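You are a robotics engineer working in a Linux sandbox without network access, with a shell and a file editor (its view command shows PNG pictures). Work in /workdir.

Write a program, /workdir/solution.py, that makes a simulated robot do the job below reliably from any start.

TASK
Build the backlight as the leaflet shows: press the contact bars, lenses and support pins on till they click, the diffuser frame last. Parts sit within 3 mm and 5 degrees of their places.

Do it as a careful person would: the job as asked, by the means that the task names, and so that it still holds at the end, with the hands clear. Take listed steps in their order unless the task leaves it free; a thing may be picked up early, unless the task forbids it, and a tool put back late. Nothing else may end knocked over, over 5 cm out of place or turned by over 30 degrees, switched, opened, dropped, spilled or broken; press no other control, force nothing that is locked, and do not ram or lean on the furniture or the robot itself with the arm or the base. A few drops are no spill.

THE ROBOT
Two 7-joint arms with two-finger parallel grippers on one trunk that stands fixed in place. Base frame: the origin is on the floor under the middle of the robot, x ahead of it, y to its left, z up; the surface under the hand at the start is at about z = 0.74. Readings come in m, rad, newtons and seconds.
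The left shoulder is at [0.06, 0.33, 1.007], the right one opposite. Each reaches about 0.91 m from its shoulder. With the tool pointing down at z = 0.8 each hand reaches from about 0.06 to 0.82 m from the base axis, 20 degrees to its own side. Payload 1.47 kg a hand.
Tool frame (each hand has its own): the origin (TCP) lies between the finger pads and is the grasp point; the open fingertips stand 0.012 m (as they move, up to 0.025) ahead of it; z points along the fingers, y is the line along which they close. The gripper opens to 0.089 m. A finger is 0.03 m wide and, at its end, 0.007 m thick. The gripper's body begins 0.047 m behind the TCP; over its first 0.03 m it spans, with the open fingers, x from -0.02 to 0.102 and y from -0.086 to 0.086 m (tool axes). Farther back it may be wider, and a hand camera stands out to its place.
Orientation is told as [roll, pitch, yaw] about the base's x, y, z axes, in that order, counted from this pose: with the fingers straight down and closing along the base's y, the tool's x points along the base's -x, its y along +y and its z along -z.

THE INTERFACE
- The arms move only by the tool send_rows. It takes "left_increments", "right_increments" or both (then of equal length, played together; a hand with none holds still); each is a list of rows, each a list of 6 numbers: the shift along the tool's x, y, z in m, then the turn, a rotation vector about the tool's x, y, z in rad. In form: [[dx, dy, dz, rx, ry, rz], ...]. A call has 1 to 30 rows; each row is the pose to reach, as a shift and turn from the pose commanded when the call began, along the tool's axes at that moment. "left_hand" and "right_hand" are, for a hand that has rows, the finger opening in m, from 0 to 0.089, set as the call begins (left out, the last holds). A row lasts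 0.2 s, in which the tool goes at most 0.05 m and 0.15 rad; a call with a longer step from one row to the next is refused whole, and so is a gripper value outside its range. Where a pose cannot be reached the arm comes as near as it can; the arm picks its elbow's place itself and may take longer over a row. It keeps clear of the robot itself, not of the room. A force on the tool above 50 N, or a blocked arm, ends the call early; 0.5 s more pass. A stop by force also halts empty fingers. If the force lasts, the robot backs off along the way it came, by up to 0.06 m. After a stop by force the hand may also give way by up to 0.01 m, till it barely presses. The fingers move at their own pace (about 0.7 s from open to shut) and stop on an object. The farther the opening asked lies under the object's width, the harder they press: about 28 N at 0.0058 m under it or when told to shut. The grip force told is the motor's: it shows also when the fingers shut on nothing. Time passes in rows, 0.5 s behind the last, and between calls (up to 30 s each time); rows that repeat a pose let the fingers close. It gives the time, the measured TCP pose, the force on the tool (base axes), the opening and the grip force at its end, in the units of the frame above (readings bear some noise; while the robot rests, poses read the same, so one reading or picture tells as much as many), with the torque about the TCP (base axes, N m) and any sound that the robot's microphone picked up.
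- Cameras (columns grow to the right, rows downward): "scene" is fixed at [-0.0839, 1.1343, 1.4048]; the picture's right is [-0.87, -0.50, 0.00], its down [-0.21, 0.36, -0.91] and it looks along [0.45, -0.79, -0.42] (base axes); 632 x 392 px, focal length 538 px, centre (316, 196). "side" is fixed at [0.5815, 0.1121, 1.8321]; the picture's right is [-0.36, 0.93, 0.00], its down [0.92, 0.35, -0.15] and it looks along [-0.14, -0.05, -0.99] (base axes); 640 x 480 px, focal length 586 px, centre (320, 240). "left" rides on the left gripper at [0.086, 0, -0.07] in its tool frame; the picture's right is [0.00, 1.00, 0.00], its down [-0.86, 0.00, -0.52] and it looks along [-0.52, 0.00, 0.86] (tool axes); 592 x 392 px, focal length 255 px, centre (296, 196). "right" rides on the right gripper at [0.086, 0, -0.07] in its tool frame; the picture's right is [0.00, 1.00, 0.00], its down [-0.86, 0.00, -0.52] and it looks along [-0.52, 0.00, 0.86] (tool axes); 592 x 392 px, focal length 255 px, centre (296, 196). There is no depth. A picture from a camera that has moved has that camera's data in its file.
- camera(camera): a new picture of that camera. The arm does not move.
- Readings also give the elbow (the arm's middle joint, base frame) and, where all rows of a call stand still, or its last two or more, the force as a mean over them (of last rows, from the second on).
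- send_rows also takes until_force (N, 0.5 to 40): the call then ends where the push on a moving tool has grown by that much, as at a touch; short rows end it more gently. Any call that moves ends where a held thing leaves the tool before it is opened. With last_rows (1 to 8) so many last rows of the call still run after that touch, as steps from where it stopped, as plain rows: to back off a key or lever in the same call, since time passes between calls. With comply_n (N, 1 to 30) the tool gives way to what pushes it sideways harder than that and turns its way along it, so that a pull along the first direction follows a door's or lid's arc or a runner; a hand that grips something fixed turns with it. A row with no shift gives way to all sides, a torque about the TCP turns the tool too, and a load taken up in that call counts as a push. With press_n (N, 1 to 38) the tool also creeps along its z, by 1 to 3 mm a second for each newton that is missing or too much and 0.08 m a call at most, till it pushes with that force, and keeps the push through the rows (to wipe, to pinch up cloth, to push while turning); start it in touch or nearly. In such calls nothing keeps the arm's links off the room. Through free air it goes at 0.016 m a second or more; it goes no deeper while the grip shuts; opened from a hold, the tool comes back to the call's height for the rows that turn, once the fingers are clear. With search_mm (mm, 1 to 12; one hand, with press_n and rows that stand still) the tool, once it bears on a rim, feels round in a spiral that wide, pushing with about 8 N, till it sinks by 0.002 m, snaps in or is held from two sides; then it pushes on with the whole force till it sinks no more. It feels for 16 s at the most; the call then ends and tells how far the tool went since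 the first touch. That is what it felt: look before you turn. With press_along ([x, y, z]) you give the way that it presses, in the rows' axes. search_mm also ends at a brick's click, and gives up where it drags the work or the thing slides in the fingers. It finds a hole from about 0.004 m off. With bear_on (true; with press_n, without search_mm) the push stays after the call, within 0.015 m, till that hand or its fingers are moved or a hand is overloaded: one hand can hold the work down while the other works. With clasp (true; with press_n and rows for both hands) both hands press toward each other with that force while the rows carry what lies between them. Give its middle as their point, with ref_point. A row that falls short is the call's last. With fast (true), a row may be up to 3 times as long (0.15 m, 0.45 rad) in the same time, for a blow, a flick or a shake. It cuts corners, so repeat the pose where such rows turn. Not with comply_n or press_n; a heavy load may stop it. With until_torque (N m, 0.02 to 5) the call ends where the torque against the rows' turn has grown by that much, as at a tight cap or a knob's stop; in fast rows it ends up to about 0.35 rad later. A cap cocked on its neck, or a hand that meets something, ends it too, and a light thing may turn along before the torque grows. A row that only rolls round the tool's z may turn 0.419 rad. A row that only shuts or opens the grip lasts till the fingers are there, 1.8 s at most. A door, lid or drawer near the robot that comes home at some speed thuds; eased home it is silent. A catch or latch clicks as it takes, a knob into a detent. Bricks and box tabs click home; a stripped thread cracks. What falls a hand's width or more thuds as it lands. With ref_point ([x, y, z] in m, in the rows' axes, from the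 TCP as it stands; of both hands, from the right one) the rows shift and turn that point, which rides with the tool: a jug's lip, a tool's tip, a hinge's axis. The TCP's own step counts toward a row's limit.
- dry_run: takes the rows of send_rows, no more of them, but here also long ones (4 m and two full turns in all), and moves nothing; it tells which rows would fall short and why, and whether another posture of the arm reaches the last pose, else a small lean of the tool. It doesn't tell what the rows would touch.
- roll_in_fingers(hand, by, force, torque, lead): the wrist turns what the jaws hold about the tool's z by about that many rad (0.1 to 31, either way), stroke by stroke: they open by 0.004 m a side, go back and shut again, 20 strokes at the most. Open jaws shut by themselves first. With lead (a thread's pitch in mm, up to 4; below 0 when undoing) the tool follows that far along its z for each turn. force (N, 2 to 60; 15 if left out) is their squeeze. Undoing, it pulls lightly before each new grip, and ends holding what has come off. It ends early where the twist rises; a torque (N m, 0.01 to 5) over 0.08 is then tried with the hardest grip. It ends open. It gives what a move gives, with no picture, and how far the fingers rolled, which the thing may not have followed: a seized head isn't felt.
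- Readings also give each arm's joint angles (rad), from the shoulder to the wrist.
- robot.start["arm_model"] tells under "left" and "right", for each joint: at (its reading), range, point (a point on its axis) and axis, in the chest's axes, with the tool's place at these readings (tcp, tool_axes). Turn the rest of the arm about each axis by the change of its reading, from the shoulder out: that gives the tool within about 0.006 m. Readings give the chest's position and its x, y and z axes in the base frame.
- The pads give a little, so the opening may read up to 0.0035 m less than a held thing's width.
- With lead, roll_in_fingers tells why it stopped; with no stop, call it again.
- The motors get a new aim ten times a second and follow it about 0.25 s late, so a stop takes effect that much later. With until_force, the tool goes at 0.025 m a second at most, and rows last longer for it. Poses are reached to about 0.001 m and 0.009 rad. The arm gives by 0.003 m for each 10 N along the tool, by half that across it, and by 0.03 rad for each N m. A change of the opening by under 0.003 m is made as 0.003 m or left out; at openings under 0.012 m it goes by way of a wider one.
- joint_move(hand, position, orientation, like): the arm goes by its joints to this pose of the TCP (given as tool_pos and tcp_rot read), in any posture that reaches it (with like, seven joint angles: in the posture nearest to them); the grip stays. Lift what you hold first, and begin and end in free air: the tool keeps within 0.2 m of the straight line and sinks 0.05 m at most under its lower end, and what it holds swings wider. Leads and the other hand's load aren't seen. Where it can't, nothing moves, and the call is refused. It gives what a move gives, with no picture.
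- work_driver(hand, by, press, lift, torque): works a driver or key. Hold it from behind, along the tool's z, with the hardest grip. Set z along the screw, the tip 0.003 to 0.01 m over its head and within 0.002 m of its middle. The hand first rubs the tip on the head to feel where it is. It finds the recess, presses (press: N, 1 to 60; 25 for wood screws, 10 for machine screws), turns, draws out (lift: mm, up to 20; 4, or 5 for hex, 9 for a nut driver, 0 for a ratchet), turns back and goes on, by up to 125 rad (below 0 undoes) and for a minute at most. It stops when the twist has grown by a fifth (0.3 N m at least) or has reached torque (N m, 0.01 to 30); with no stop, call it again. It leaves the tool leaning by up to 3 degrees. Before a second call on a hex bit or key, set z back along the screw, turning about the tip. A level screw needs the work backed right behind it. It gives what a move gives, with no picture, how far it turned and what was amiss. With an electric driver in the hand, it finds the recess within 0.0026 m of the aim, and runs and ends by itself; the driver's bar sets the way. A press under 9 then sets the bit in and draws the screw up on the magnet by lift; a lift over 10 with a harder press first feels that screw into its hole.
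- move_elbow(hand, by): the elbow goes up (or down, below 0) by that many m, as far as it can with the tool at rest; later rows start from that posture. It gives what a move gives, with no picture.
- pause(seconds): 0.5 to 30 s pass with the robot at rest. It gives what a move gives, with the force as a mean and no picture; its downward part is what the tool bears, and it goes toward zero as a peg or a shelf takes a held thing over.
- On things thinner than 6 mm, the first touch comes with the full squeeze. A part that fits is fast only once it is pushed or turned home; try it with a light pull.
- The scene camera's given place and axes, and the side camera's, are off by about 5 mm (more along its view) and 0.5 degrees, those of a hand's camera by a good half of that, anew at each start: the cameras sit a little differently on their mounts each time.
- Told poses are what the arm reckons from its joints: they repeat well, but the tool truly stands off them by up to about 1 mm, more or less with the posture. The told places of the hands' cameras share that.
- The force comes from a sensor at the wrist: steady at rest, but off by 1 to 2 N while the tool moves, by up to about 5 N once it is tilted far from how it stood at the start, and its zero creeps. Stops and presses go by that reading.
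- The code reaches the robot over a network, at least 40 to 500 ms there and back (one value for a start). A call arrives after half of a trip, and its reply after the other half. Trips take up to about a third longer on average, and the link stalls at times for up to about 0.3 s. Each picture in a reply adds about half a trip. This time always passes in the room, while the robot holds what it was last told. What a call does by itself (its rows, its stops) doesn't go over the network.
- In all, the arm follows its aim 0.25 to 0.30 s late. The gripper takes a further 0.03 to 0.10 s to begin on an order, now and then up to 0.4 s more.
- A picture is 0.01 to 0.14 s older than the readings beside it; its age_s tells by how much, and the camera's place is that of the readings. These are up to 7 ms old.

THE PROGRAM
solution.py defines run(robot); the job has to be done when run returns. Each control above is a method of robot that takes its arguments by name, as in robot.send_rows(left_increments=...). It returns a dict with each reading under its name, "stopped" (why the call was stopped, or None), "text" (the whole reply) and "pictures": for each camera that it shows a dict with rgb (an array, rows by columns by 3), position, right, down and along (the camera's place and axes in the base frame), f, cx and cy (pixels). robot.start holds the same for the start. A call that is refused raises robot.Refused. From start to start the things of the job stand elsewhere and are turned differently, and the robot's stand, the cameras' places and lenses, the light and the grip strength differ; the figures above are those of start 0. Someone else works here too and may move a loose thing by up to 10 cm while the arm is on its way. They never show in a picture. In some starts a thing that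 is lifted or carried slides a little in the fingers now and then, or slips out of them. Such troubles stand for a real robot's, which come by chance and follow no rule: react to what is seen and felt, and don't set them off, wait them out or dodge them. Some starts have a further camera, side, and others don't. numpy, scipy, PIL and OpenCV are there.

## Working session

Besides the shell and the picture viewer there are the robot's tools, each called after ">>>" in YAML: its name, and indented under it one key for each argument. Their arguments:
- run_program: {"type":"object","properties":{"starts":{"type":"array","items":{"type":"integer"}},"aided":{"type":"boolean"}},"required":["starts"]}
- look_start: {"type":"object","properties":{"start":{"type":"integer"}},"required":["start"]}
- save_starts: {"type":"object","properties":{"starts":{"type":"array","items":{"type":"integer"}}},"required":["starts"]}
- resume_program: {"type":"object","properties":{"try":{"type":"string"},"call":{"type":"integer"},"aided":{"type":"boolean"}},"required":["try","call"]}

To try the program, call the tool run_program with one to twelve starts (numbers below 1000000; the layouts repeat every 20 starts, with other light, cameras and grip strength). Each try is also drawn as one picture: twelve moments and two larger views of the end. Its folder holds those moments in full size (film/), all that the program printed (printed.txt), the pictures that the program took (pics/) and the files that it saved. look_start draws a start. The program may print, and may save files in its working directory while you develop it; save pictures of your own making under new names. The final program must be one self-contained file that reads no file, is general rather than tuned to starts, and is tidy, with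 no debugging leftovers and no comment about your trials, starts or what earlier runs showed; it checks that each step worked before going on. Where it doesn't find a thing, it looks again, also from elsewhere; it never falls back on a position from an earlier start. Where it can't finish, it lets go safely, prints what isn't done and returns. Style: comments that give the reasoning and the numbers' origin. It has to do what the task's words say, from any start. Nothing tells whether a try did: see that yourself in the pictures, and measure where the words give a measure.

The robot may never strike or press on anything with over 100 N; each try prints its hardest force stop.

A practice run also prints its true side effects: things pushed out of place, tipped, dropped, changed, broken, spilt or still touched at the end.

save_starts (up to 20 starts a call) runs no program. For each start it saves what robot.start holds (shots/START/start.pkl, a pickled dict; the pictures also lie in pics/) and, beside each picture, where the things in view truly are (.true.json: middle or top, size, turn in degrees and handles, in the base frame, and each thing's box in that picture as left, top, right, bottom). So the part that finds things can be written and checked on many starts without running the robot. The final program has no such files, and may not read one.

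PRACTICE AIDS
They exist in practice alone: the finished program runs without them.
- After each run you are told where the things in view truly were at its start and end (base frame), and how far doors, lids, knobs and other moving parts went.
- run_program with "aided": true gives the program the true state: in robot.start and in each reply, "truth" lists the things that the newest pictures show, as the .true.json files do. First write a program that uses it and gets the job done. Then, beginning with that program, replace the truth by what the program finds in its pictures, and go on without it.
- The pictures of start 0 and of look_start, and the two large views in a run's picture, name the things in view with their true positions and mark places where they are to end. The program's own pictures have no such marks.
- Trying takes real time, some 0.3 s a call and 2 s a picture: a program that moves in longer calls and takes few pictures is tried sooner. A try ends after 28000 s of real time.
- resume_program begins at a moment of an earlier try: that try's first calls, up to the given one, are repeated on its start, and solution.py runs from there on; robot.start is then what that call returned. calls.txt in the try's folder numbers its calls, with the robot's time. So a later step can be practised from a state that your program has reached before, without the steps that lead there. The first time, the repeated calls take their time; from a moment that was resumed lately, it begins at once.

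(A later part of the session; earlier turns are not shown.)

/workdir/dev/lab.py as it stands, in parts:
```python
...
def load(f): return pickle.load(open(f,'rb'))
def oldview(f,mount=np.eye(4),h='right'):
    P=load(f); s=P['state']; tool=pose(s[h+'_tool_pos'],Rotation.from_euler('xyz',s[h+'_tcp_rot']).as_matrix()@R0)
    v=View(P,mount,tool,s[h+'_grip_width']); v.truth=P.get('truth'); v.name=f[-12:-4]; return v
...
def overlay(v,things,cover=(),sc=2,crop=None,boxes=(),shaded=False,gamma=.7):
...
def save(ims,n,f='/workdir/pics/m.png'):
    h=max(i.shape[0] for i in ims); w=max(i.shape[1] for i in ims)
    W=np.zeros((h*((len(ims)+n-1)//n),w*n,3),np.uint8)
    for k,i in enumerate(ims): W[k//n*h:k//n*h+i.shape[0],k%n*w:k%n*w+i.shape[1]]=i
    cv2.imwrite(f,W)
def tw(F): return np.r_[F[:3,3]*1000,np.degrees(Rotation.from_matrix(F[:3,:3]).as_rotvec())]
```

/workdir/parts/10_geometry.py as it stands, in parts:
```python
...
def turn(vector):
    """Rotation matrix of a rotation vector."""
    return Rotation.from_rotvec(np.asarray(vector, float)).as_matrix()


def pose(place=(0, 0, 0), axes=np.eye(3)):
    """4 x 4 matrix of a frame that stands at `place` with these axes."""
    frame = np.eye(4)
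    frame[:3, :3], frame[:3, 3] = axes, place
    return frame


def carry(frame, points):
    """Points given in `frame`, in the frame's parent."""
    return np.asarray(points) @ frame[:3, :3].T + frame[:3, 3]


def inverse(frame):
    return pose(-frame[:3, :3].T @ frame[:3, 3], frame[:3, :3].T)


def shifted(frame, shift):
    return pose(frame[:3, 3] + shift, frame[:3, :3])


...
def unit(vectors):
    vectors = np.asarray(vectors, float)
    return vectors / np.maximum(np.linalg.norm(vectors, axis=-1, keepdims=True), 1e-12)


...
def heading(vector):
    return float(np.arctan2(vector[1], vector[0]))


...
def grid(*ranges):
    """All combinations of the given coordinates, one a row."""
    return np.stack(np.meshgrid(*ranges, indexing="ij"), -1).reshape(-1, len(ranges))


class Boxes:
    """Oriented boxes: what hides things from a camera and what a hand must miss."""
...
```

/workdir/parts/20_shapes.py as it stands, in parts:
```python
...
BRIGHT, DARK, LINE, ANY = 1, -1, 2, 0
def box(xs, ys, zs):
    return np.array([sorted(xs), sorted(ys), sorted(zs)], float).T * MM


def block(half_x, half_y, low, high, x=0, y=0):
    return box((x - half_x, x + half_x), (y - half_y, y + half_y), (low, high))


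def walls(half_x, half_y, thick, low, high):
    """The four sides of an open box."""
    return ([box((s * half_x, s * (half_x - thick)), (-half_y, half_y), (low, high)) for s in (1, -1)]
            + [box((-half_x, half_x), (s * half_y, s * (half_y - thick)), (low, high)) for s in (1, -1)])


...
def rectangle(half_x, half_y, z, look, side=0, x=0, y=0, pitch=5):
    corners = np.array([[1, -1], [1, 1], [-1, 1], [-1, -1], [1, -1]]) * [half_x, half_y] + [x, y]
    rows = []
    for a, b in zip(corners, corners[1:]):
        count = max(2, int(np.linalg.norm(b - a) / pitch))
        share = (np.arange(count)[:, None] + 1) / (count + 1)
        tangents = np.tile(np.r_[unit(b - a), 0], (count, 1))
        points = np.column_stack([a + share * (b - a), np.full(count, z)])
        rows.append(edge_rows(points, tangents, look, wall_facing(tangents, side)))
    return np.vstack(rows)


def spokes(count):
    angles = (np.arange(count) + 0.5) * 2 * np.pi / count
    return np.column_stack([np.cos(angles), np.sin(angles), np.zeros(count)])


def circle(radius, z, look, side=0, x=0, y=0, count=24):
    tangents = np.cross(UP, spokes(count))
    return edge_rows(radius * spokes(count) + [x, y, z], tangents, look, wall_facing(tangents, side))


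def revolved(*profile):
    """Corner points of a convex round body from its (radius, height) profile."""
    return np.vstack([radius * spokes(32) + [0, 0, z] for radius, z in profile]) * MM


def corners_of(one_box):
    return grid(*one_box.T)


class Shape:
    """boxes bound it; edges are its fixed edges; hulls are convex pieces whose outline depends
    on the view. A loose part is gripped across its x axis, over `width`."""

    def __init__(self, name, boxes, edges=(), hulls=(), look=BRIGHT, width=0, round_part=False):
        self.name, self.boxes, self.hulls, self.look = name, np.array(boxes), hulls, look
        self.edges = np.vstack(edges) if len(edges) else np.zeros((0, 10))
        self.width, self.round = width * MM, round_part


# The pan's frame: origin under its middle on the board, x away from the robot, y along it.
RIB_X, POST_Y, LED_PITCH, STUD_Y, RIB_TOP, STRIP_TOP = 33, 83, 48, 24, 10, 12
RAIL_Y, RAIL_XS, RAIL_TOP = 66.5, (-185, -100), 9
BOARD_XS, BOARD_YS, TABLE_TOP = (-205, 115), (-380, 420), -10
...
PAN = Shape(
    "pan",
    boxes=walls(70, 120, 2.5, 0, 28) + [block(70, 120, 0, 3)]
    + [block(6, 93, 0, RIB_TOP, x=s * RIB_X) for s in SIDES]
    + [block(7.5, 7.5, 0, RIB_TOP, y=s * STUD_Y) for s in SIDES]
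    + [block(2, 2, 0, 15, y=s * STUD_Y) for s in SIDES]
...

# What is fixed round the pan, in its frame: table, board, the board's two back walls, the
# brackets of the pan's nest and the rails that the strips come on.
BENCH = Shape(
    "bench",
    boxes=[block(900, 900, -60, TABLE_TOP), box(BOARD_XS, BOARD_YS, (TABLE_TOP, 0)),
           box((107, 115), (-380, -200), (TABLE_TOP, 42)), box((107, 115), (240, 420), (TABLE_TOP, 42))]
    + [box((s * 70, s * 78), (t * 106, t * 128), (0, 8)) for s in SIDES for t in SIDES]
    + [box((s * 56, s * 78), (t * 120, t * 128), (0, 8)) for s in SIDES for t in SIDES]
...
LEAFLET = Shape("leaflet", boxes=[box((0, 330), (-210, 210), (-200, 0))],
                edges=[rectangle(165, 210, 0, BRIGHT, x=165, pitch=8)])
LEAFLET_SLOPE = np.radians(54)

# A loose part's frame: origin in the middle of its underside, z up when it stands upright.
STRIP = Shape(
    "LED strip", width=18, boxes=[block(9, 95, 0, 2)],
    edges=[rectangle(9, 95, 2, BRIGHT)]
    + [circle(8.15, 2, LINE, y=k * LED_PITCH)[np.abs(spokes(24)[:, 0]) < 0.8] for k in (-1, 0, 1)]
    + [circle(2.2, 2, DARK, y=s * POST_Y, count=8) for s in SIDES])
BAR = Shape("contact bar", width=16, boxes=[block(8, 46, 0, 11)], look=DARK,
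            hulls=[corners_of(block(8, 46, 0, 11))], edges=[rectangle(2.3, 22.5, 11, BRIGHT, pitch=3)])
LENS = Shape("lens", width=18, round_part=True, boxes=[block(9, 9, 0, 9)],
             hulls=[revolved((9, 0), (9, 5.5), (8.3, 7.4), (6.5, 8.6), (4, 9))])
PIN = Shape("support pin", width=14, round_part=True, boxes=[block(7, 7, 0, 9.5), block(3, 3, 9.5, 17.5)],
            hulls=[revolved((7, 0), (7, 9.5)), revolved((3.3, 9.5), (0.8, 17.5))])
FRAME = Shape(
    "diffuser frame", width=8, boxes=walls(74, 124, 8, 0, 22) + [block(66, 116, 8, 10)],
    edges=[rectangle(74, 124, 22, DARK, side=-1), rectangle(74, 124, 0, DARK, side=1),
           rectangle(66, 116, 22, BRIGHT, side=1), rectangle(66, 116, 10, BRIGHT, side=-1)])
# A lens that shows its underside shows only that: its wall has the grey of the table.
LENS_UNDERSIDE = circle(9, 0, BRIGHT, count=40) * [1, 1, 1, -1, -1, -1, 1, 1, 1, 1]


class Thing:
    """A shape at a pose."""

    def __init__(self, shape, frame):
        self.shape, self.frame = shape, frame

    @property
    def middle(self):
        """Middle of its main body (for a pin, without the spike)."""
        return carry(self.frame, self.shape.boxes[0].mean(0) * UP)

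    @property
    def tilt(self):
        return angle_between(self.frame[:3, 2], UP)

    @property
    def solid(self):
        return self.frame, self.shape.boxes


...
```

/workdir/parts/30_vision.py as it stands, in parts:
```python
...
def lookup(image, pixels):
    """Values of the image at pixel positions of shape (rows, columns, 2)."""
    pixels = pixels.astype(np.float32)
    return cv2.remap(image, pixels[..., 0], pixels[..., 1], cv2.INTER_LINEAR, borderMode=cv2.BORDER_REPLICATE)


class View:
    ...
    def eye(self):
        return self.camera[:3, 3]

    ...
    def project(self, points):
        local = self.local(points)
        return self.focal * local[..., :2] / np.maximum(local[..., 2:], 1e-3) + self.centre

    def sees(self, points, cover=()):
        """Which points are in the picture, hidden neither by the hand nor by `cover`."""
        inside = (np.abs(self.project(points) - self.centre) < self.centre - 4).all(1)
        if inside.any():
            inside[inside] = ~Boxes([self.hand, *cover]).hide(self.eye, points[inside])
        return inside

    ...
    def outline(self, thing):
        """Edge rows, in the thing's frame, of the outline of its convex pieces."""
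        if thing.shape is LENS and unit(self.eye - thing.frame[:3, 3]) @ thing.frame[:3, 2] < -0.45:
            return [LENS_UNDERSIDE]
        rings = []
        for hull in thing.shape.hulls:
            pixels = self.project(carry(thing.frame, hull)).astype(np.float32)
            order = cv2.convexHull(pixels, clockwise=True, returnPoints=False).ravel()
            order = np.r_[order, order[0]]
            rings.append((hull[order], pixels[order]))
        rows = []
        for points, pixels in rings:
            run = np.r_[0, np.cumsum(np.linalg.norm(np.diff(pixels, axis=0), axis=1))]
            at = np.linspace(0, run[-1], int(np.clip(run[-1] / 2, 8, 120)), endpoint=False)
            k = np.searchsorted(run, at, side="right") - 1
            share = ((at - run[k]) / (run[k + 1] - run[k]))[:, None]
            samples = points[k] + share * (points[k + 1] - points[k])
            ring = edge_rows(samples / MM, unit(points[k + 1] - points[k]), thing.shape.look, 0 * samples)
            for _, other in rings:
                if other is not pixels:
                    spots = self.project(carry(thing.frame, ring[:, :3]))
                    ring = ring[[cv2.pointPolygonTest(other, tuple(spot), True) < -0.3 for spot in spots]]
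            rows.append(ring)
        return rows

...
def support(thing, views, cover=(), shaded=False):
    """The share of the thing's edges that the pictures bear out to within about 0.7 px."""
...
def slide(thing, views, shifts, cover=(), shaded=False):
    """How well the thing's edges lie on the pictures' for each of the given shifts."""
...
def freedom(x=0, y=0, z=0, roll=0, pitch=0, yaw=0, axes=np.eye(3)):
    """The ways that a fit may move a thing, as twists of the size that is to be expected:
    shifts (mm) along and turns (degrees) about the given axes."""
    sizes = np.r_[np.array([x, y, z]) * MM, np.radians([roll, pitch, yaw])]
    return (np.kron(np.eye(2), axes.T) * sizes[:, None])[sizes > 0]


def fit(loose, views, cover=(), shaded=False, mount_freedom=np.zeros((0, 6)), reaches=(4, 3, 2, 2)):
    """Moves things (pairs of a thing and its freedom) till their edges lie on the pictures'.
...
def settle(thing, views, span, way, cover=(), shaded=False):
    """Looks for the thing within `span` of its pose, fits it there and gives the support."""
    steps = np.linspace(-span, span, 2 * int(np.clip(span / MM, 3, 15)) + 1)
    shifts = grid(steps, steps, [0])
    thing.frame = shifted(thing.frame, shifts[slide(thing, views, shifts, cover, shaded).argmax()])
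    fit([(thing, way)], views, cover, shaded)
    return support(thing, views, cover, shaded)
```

View /workdir/pics/m.png

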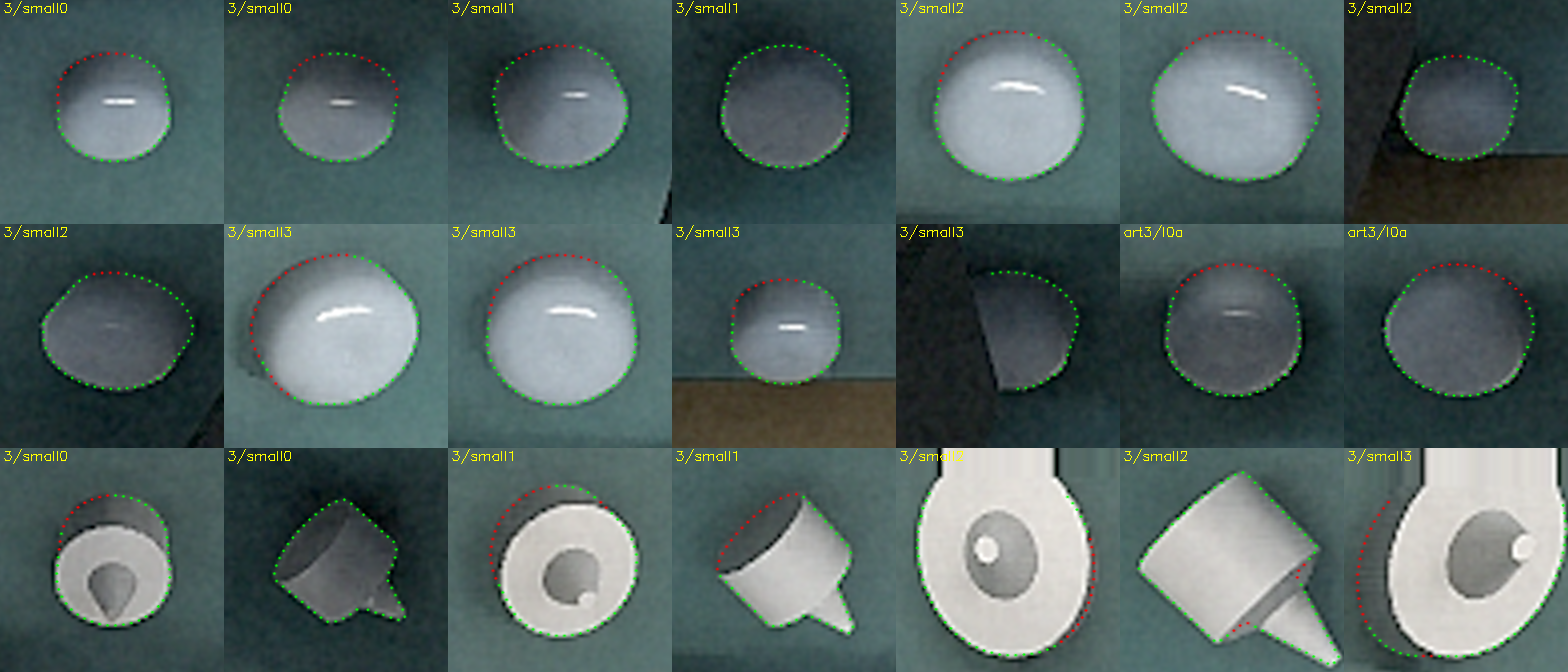

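```bash
cd /workdir; python3 - <<'E'
import re
p='parts/20_shapes.py'; s=open(p).read()
a=s.index("class Shape:"); b=s.index("# The pan's frame")
s=s[:a]+'''class Shape:
    """boxes bound it; edges are its fixed edges; hulls are convex pieces whose outline depends
    on the view. A loose part is gripped across its x axis: there it is `width` thick and has a
    straight wall between the heights `wall`."""

    def __init__(self, name, boxes, edges=(), hulls=(), look=ANY, width=0, wall=(0, 0), round_part=False):
        self.name, self.boxes, self.hulls, self.look = name, np.array(boxes), hulls, look
        self.edges = np.vstack(edges) if len(edges) else np.zeros((0, 10))
        self.width, self.wall, self.round = width * MM, np.array(wall) * MM, round_part
        self.corners = np.vstack(hulls if round_part else [corners_of(one) for one in self.boxes])


'''+s[b:]
a=s.index("# A loose part's frame"); b=s.index("class Thing")
s=s[:a]+'''# A loose part's frame: origin in the middle of its underside, z up when it stands upright.
STRIP = Shape(
    "LED strip", width=18, wall=(0, 2), boxes=[block(9, 95, 0, 2)],
    edges=[rectangle(9, 95, 2, BRIGHT)]
    + [circle(8.15, 2, LINE, y=k * LED_PITCH)[np.abs(spokes(24)[:, 0]) < 0.8] for k in (-1, 0, 1)])
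BAR = Shape("contact bar", width=16, wall=(0, 11), boxes=[block(8, 46, 0, 11)], look=DARK,
            hulls=[corners_of(block(8, 46, 0, 11))], edges=[rectangle(2.2, 22.2, 11, BRIGHT, pitch=3)])
LENS = Shape("lens", width=18, wall=(0, 5.6), round_part=True, boxes=[block(9, 9, 0, 9)],
             hulls=[revolved((9, 0), (9, 5.6), (8, 7.5), (6.4, 8.6), (4, 9))])
PIN = Shape("support pin", width=14, wall=(0, 9), round_part=True,
            boxes=[block(7, 7, 0, 9), block(3, 3, 9, 17.6)],
            hulls=[revolved((7, 0), (7, 9)), revolved((3.5, 9), (0.7, 17.6))])
FRAME = Shape(
    "diffuser frame", width=8, wall=(11, 22), boxes=walls(74, 124, 7.6, 0, 22) + [block(66, 116, 8, 10.5)],
    edges=[rectangle(74, 124, 22, DARK, side=-1), rectangle(74, 124, 0, DARK, side=1),
           rectangle(66.4, 116.4, 22, BRIGHT, side=1), rectangle(66.4, 116.4, 10.5, BRIGHT, side=-1)])

# Rims that part a flat face (its edge rows and normal) from the wall beside it. The pin's show
# as creases. A lens that shows its underside shows little else: its wall is as grey as the table.
PIN_RIMS = [(circle(7, 9, ANY, side=1, count=32), UP), (circle(7, 0, ANY, side=1, count=32), -UP)]
LENS_UNDERSIDE = circle(9, 0, BRIGHT, count=40) * [1, 1, 1, -1, -1, -1, 1, 1, 1, 1]


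'''+s[b:]
s=s.replace('''        """Middle of its main body (for a pin, without the spike)."""
        return carry(self.frame, self.shape.boxes[0].mean(0) * UP)
''','''        """Middle of its main body (for a pin, without the spike)."""
        return carry(self.frame, self.shape.boxes[0].mean(0) * UP)

    @property
    def bottom(self):
        return float(carry(self.frame, self.shape.corners)[:, 2].min())
''')
s=s.replace('''# What is fixed round the pan, in its frame: table, board, the board's two back walls, the
# brackets of the pan's nest and the rails that the strips come on.''','''# What is fixed round the pan, in its frame: table, board, the board's two back walls, the
# brackets of the pan's nest and the rails that the strips come on.''')
open(p,'w').write(s)
p='parts/30_vision.py'; s=open(p).read()
s=s.replace('''        if thing.shape is LENS and unit(self.eye - thing.frame[:3, 3]) @ thing.frame[:3, 2] < -0.45:
            return [LENS_UNDERSIDE]
        rings = []
''','''        toward = unit(self.eye - thing.frame[:3, 3]) @ thing.frame[:3, :3]
        if thing.shape is LENS and toward[2] < -0.45:
            return [LENS_UNDERSIDE]
        rings = []
''').replace('''        rows = []
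        for points, pixels in rings:''','''        rows = [rim for rim, face in PIN_RIMS if thing.shape is PIN and toward @ face > 0.25]
        for points, pixels in rings:''')
open(p,'w').write(s)
E
cat > parts/40_scene.py <<'E'


# ---------------------------------------------------------------- the scene

# The table is at about 0.74 m and the board is 10 mm thick; the fit of the pan corrects this.
BOARD_HEIGHT = 0.75
# Where a part may be, in the pan's frame (mm): the board and a hand's width round it.
SEARCH_XS, SEARCH_YS = (-290, 250), (-500, 520)
# Least support for a fit to count. True things get 0.6 to 0.95, chance fits stay under 0.45.
FOUND = 0.5

# First guesses come from nested rectangles (half width, half length in mm, weight of the band)
# laid over a top view of the brightness, or for the pan of how little green there is.
PATTERNS = {PAN: [(66, 116, 1), (76, 126, 0), (90, 140, -1)],
            STRIP: [(8, 94, 1), (10, 96, 0), (16, 102, -1)],
            BAR: [(2, 22, 0.4), (8, 46, -1), (12, 50, 0), (18, 56, 0.6)],
            FRAME: [(58, 108, 1), (66, 116, 0), (74, 124, -1)]}


def top_view(view, xs, ys, z, cover=()):
    """The picture laid on the plane at height z (rows along x), and where it shows that plane."""
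    points = grid(xs, ys, [z])
    shape = len(xs), len(ys)
    steep = unit(view.eye - points)[:, 2] > 0.45
    steep[steep] = view.sees(points[steep], cover)
    return lookup(view.rgb, view.project(points).reshape(*shape, 2)), steep.reshape(shape)


def greenness(rgb):
    """About 0.3 on the board, in its shadows too, and about 0 on everything else."""
    return (rgb[..., 1] - rgb[..., 0]) / (rgb[..., 1] + rgb[..., 0] + 10)


def peaks(score, count, apart):
    """The highest local maxima of a map, as (row, column)."""
    tops = np.argwhere((score >= cv2.dilate(score, np.ones((apart, apart)))) & (score > 0))
    return tops[np.argsort(-score[tuple(tops.T)])[:count]]


def guesses(view, shape, z, count):
    """Likely poses for a pan, strip, bar or frame that lies level with its underside at z."""
    pitch = 4 * MM if shape in (PAN, FRAME) else 2 * MM
    xs, ys = (np.arange(-0.45, 0.45, pitch) + view.eye[k] for k in (0, 1))
    rgb, valid = top_view(view, xs, ys, z + 0.7 * shape.corners[:, 2].max())
    if not valid.any():
        return []
    layer = -np.clip(greenness(rgb), 0, 0.15) if shape is PAN else np.log(rgb.mean(2) + 10)
    layer = np.where(valid, layer, np.median(layer[valid])).astype(np.float32)
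    reach = int(np.hypot(*PATTERNS[shape][-1][:2]) * MM / pitch) + 1
    steps = np.arange(-reach, reach + 1) * pitch
    yaws = np.radians(np.arange(-90, 90, 3 if shape is STRIP else 6))
    scores = []
    for yaw in yaws:
        local = np.abs(grid(steps, steps) @ turn(yaw * UP)[:2, :2]).reshape(len(steps), -1, 2)
        kernel, inner = np.zeros(local.shape[:2], np.float32), False
        for half_x, half_y, weight in PATTERNS[shape]:
            inside = (local[..., 0] <= half_x * MM) & (local[..., 1] <= half_y * MM)
            band = inside & np.logical_not(inner)
            kernel[band], inner = weight / max(band.sum(), 1), inside
        scores.append(cv2.filter2D(layer, -1, kernel))
    scores = np.array(scores)
    return [pose((xs[i], ys[j], z), turn(yaws[scores[:, i, j].argmax()] * UP))
            for i, j in peaks(scores.max(0) * valid, count, 15)]


def postures(thorough):
    """The ways that a small part can lie: shape, tilt (degrees), heading of its axis and how
    much less likely that is. Other tilts than these first ones need something to lean on."""
    ways = [(LENS, 0, 0, 0), (LENS, 180, 0, 0), (PIN, 0, 0, 0)]
    ways += [(PIN, 90, k, 0) for k in range(0, 360, 15 if thorough else 45)]
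    if thorough:
        ways += [(LENS, tilt, k, 0.06) for tilt in (28, 56, 90, 122, 150) for k in range(0, 360, 20)]
        ways += [(PIN, tilt, k, 0.08) for tilt in (50, 126) for k in range(0, 360, 30)]
    else:
        ways += [(LENS, 70, k, 0.06) for k in range(0, 360, 60)]
    return ways


def resting_freedom(part):
    """How a fit may move a part that lies on the bench."""
    if not part.shape.round:
        return freedom(4, 4, 2, yaw=4)
    if abs(part.frame[2, 2]) > 0.999:
        return freedom(3, 3, 0.7)
    axes = turn(heading(part.frame[:3, 2]) * UP)
    if part.shape is PIN and abs(part.frame[2, 2]) < 0.01:
        return freedom(3, 3, 0.7, yaw=10)
    return freedom(3, 3, 2, pitch=12, yaw=10, axes=axes)


class Scene:
    """What is known of the bench: the pan with what is seated in it, and the loose things."""

    def __init__(self):
        self.pan = None
        self.leaflet = None
        self.seated = []  # things in the pan's frame
        self.loose = []  # things in the base frame
        self.spots = np.zeros((0, 3))  # places, in the pan's frame, not yet looked over

    def at(self, x, y, z=0):
        """Base frame place of a point given in the pan's frame, in mm."""
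        return carry(self.pan.frame, np.array([x, y, z]) * MM)

    def placed(self, part):
        """A seated part in the base frame."""
        return Thing(part.shape, self.pan.frame @ part.frame)

    def fixed(self):
        solids = [self.pan.solid, (self.pan.frame, BENCH.boxes)]
        solids += [self.placed(part).solid for part in self.seated]
        return solids + ([self.leaflet.solid] if self.leaflet else [])

    def solids(self, but=None):
        return self.fixed() + [thing.solid for thing in self.loose if thing is not but]

    def floor(self, points):
        """Height of the highest wide, level surface under each point."""
        boxes = [BENCH.boxes[0], BENCH.boxes[1], PAN.boxes[4]]
        boxes += [np.sort(carry(part.frame, STRIP.boxes[0]), 0) for part in self.seated if part.shape is STRIP]
        boxes, local = np.array(boxes), carry(inverse(self.pan.frame), points)[:, None, :2]
        under = ((local >= boxes[:, 0, :2]) & (local <= boxes[:, 1, :2])).all(2)
        return self.pan.frame[2, 3] + np.where(under, boxes[:, 1, 2], TABLE_TOP * MM).max(1)

    def within_search(self, point):
        x, y, _ = carry(inverse(self.pan.frame), point) / MM
        return SEARCH_XS[0] < x < SEARCH_XS[1] and SEARCH_YS[0] < y < SEARCH_YS[1]

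    # The pan and the leaflet

    def find_pan(self, view):
        """Looks for the pan all over the picture."""
        height = self.pan.frame[2, 3] if self.pan else BOARD_HEIGHT
        cover = lambda pan: [(pan.frame @ part.frame, part.shape.boxes) for part in self.seated]
        pans = [Thing(PAN, frame) for frame in guesses(view, PAN, height, 4)]
        for pan in pans:
            settle(pan, [view], 0.016, freedom(5, 5, 8, yaw=4), cover(pan))
        scores = [settle(pan, [view], 0.004, freedom(5, 5, 8, yaw=4), cover(pan)) for pan in pans]
        if not pans or max(scores) < FOUND:
            return False
        self.pan = pans[int(np.argmax(scores))]
        return True

    def track_pan(self, view, cover=()):
        """Fits the pan, with the strips that are seated in it, afresh: the board is loose, and
        each arm's reckoning is off by up to 1 mm in a way that depends on its posture."""
        strips = [part for part in self.seated if part.shape is STRIP]
        edges = [np.column_stack([carry(part.frame, STRIP.edges[:, :3]), STRIP.edges[:, 3:6] @ part.frame[:3, :3].T,
                                  STRIP.edges[:, 6:]]) for part in strips]
        whole = Thing(Shape("pan", PAN.boxes, [PAN.edges, *edges]), self.pan.frame)
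        cover = [*cover, *(self.placed(part).solid for part in self.seated)]
        for span in (0.003, 0.015):
            whole.frame = self.pan.frame
            if settle(whole, [view], span, freedom(2, 2, 1.5, yaw=0.7), cover) > FOUND:
                self.pan.frame = whole.frame
                return True
        return False

    def find_leaflet(self, views):
        """The leaflet stands somewhere behind the board and leans away from the robot."""
        shifts = grid(np.arange(-60, 61, 2), np.arange(-160, 161, 5), [0]) * MM @ self.pan.frame[:3, :3].T
        cover, tries = self.fixed()[:2], []
        for yaw in np.radians(np.arange(-14, 15, 1.5)):
            axes = self.pan.frame[:3, :3] @ turn(yaw * UP) @ turn([0, -LEAFLET_SLOPE, 0])
            page = Thing(LEAFLET, pose(self.at(175, 0, TABLE_TOP), axes))
            scores = slide(page, views, shifts, cover)
            tries.append((scores.max(), Thing(LEAFLET, shifted(page.frame, shifts[scores.argmax()]))))
        page = max(tries, key=lambda entry: entry[0])[1]
        fit([(page, freedom(4, 6, 0, yaw=2))], views, cover, reaches=(6, 4, 3, 2))
        if support(page, views, cover) < 0.25:
            # Not seen: keep clear of all the places where it could stand.
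            axes = self.pan.frame[:3, :3] @ turn([0, -LEAFLET_SLOPE, 0])
            page = Thing(Shape("leaflet", [box((0, 330), (-330, 330), (-200, 0))]), pose(self.at(150, 0, TABLE_TOP), axes))
        self.leaflet = page

    # Loose parts

    def remember(self, part):
        """Adds a part, in place of any that was thought to lie there."""
        self.loose = [other for other in self.loose if other is not part and not self.same_place(part, other)]
        self.loose.append(part)

    def forget(self, part):
        self.loose = [other for other in self.loose if other is not part]

    @staticmethod
    def same_place(a, b):
        alike = a.shape is b.shape or (a.shape.round and b.shape.round)
        return alike and np.linalg.norm((a.middle - b.middle)[:2]) < (0.05 if a.shape is FRAME else 0.011)

    def find_long(self, view, shape):
        """Notes the strips, bars or frames that the picture shows."""
        cover = self.fixed()
        seated = [self.placed(part) for part in self.seated]
        height = self.pan.frame[2, 3] + (RAIL_TOP * MM if shape is STRIP else 0)
        for frame in guesses(view, shape, height, 6 if shape is BAR else 3):
            part = Thing(shape, frame)
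            if not self.within_search(part.middle) or any(self.same_place(part, other) for other in seated):
                continue
            settle(part, [view], 0.009, freedom(4, 4, 8, yaw=4), cover[:1])
            if settle(part, [view], 0.003, freedom(4, 4, 8, yaw=4), cover[:1]) > FOUND + 0.1:
                if view.sees(carry(part.frame, shape.corners)).mean() >= 0.5:
                    self.remember(part)

    def find_small(self, view):
        """Notes the lenses and pins that the picture shows: blobs of their size, lighter or less
        green than what is round them, whose outline fits."""
        pitch, height = 1.5 * MM, self.pan.frame[2, 3] + 4 * MM
        xs, ys = (np.arange(-0.3, 0.3, pitch) + view.eye[k] for k in (0, 1))
        rgb, valid = top_view(view, xs, ys, height)
        layer = cv2.GaussianBlur(np.log(rgb[..., 2] + 10) - 2 * greenness(rgb), (0, 0), 4.5 * MM / pitch)
        xx, yy, xy = (cv2.Sobel(layer, -1, a, b, ksize=3) / 4 for a, b in ((2, 0), (0, 2), (1, 1)))
        # The lesser curvature is high on a blob but not on a line or an edge.
        blob = (-(xx + yy) / 2 - np.hypot((xx - yy) / 2, xy)) * (4.5 * MM / pitch) ** 2
        cover = self.fixed() + [thing.solid for thing in self.loose if not thing.shape.round]
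        solids = Boxes(cover)
        for i, j in peaks(((blob - 0.012) * valid).astype(np.float32), 60, 7):
            place = np.array([xs[i], ys[j], height])
            for _ in range(2):
                drop = (self.floor(place[None])[0] + 6 * MM - view.eye[2]) / (place - view.eye)[2]
                place = view.eye + drop * (place - view.eye)
            known = any(part.shape.round and np.linalg.norm((part.middle - place)[:2]) < 0.008 for part in self.loose)
            if (known or not self.within_search(place) or solids.gap(place[None]) < 4 * MM
                    or not view.sees(place[None], cover)[0]):
                continue
            part, score = self.identify(place, [view], thorough=False)
            if score > FOUND:
                part.score = score
                self.remember(part)

    def identify(self, place, views, thorough=True):
        """The small part near `place` and the way it lies: each posture is slid over the
        pictures, the best few are fitted, and the one with the most support wins."""
        cover = self.fixed() + [thing.solid for thing in self.loose if not thing.shape.round]
        steps = np.arange(-8, 8.1, 1) * MM if thorough else np.arange(-6, 6.1, 1.5) * MM
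        shifts = grid(steps, steps, [0])
        ground = self.floor(place[None])[0]
        shifts[:, 2] = self.floor(place + shifts) - ground
        tries = []
        for shape, tilt, bearing, doubt in postures(thorough):
            part = Thing(shape, pose(axes=turn(np.radians(bearing) * UP) @ turn([0, np.radians(tilt), 0])))
            part.frame = shifted(part.frame, np.r_[(place - part.middle)[:2], ground - part.bottom])
            scores = slide(part, views, shifts, cover)
            part.frame = shifted(part.frame, shifts[scores.argmax()])
            tries.append((scores.max() - doubt, doubt, part))
        flat, tilted = tries[:3], sorted(tries[3:], key=lambda entry: -entry[0])
        lying = [entry for entry in tilted if not entry[1]]
        finals = []
        for _, doubt, part in flat + lying[:3 if thorough else 1] + [e for e in tilted if e[1]][:5 if thorough else 1]:
            fit([(part, resting_freedom(part))], views, cover, reaches=(2, 2, 2))
            finals.append((support(part, views, cover) - doubt, part))
        score, part = max(finals, key=lambda entry: entry[0])
        self.finals = finals
        return part, score
E
cd dev; cat > t3.py <<'E'
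from lab import *
def desc(T): return f"{T.shape.name[-4:]} {np.round(T.middle*1000,1).tolist()} t{np.degrees(T.tilt):.0f} h{np.degrees(heading(T.frame[:3,2] if T.shape.round else T.frame[:3,0])):.0f}"
ims=[]
for s in(26,29,32,37):
    D=f'../runs/006_start{s}/'; m=np.load(f'mount{s}.npy'); sc=Scene(); t0=time.time()
    v=oldview(D+'g0.pkl'); ok=sc.find_pan(v); print(s,ok,tw(sc.pan.frame),round(support(sc.pan,[v]),2),'t',round(time.time()-t0,1))
    sc.pan.frame=np.load(f'pan{s}.npy'); vs=[oldview(D+n+'.pkl',m) for n in('g0','c0','s2')]; t0=time.time()
    sc.find_leaflet(vs); print('  leaflet',(sc.leaflet.frame[:3,3]-sc.pan.frame[:3,3])*1000,np.degrees(heading(sc.leaflet.frame[:3,0])),support(sc.leaflet,vs) if sc.leaflet.shape is LEAFLET else None,'t',round(time.time()-t0,1)); t0=time.time()
    ims.append(overlay(vs[2],[sc.leaflet],sc.fixed()[:2],sc=1))
    for v in vs[:2]:
        for sh in(STRIP,BAR,FRAME): sc.find_long(v,sh)
    print('  ',[desc(T) for T in sc.loose],'t',round(time.time()-t0,1))
    truth={}
    for n in('s0','s1','s2','s3'):
        v=oldview(D+n+'.pkl',m); t0=time.time(); sc.loose=[t for t in sc.loose if not t.shape.round]; sc.find_small(v)
        tr=[T for T in map(from_truth,v.truth) if T and T.shape.round and v.sees(T.middle[None],sc.fixed())[0]]
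        out=[]
        for T in tr:
            f=[p for p in sc.loose if p.shape.round and np.linalg.norm((p.middle-T.middle)[:2])<.009]
            out.append(f"{f[0].score:.2f}"+('' if f[0].shape is T.shape and abs(f[0].tilt-T.tilt)<.3 else '!') if f else f'MISS({desc(T)} d{np.linalg.norm(v.eye-T.middle):.2f})')
        print('  ',n,out,'false',[(desc(p),round(p.score,2)) for p in sc.loose if p.shape.round and not any(np.linalg.norm((p.middle-T.middle)[:2])<.009 for T in map(from_truth,v.truth) if T)],'t',round(time.time()-t0,1))
save(ims,2)
E
python3 t3.py
```

```text
26 True [ 618.71 -144.96  755.54    0.      0.     -0.12] 0.83 t 0.2
  leaflet [160.66  46.89 -10.  ] -3.1441582035347007 0.5141390032756874 t 1.0
   [' bar [568.3, 208.9, 756.7] t0 h0', ' bar [483.3, 179.0, 752.0] t0 h-90', 'trip [456.5, -144.4, 760.8] t0 h0', 'trip [504.5, -144.4, 760.9] t0 h-0', ' bar [599.2, 18.9, 767.9] t0 h-90', ' bar [571.5, 71.7, 750.4] t0 h0', ' bar [736.0, -196.2, 756.0] t0 h-4', ' bar [740.7, -139.6, 755.3] t0 h-4', ' bar [743.1, -128.2, 754.3] t0 h-4', ' bar [742.4, -104.4, 755.7] t0 h-4'] t 2.0
   s0 ['0.72!', '0.69!', '0.71', '0.69!', '0.85', 'MISS( pin [713.0, -438.6, 757.0] t90 h-161 d0.37)'] false [(' pin [723.6, -437.6, 757.3] t90 h4', 0.67), (' pin [570.9, -269.6, 757.3] t90 h-6', 0.58)] t 1.3
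   s1 ['0.69', '0.77!', '0.80', '0.82!', '0.83', '0.59!'] false [] t 1.5
   s2 ['0.71', '0.72', '0.75!', '0.75', 'MISS( pin [713.0, -438.6, 757.0] t90 h-161 d0.29)'] false [(' pin [790.4, 19.7, 747.3] t90 h132', 0.5), ('lens [768.8, -309.5, 749.9] t78 h-111', 0.55)] t 0.7
   s3 ['0.75!', '0.77!', '0.79!', '0.69!', '0.61'] false [(' pin [768.6, -309.0, 747.3] t90 h85', 0.57)] t 0.9
29 True [571.66   8.81 752.99   0.     0.     0.3 ] 0.8 t 0.2
  leaflet [175.15  68.21 -10.  ] -3.6514506376997242 0.5025377583751369 t 0.7
   [' bar [522.0, 281.3, 752.9] t0 h-0', 'rame [580.8, 294.5, 768.3] t0 h0', 'trip [453.6, 5.1, 762.3] t0 h0', 'trip [405.8, 4.9, 762.3] t0 h0', ' bar [552.3, 175.1, 763.1] t0 h-90', ' bar [524.6, 227.0, 745.6] t0 h-0'] t 2.0
   s0 ['0.73!', '0.76!', '0.73!', '0.91', '0.72!', '0.75!', '0.78', '0.93'] false [(' pin [688.1, -112.8, 758.5] t90 h-135', 0.56), (' pin [314.7, -239.3, 746.1] t0 h0', 0.51), (' pin [315.0, -206.1, 748.5] t90 h48', 0.51), (' pin [326.3, -364.5, 748.5] t90 h-179', 0.59), ('lens [308.6, -215.3, 752.1] t66 h120', 0.66)] t 1.3
   s1 ['0.77!', '0.85!', '0.88!', '0.92', '0.67', '0.79!', '0.71'] false [] t 1.6
   s2 ['0.66', '0.72', '0.95', '0.63', '0.69'] false [] t 0.8
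   s3 ['0.66', '0.68', '0.69', '0.95', '0.72!', '0.75!', '0.86', 'MISS( pin [402.8, -281.0, 757.0] t90 h-152 d0.44)'] false [(' pin [551.6, -92.5, 761.5] t90 h179', 0.51), (' pin [472.6, -54.8, 756.0] t0 h0', 0.59), (' pin [528.6, -124.8, 758.5] t90 h-47', 0.57)] t 1.4
32 True [523.21 -45.85 750.76   0.     0.    -0.07] 0.76 t 0.2
  leaflet [173.15  91.17 -10.  ] -3.1196543987422247 0.5873621767090735 t 0.8
   ['rame [532.5, 245.4, 762.7] t0 h0', 'trip [403.1, -44.2, 761.0] t0 h0', 'trip [355.4, -44.4, 760.8] t0 h0', ' bar [501.7, 125.4, 761.1] t0 h-90', ' bar [473.0, 176.5, 744.8] t0 h1'] t 2.0
   s0 ['0.71!', '0.73!', '0.81!', '0.76!', '0.74!', '0.74'] false [(' pin [275.1, -413.0, 746.9] t90 h-180', 0.59)] t 1.1
   s1 ['0.75!', '0.79!', '0.69', '0.63', '0.96', '0.77!', '0.68'] false [] t 1.3
   s2 ['0.64!', '0.66', '0.63!', '0.69'] false [] t 0.7
   s3 ['0.70', '0.64', '0.95', '0.69!', '0.81', '0.71'] false [] t 1.3
37 True [475.96 -91.16 750.12   0.     0.    -0.21] 0.76 t 0.2
  leaflet [176.97  -3.96 -10.  ] -5.023559517833922 0.44452066369665943 t 0.7
   [' bar [330.8, 230.9, 752.0] t0 h-90', 'rame [483.6, 194.5, 763.1] t0 h0', 'trip [354.6, -95.0, 761.9] t0 h0', 'trip [306.8, -95.2, 761.8] t0 h0', ' bar [452.6, 74.6, 762.6] t0 h-90', ' bar [424.3, 126.5, 745.3] t0 h1'] t 2.0
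   s0 ['0.71!', '0.73!', '0.64!', '0.79!', '0.78!', '0.76!', '0.78', '0.94'] false [(' pin [226.5, -467.5, 747.5] t90 h-180', 0.56), ('lens [227.0, -277.6, 750.0] t75 h-179', 0.51), ('lens [227.4, -332.0, 749.9] t76 h-179', 0.52)] t 1.2
   s1 ['0.76!', '0.82!', '0.63', '0.74!', '0.65!', '0.77!', '0.65'] false [] t 1.2
   s2 ['0.71!', '0.67', '0.74!', '0.66!', '0.72'] false [] t 0.7
   s3 ['0.66!', '0.68', '0.67!', '0.66!', '0.70!', '0.81', 'MISS( pin [326.9, -332.2, 757.0] t90 h-117 d0.43)'] false [(' pin [451.5, -191.5, 760.5] t90 h-178', 0.51)] t 1.4
```

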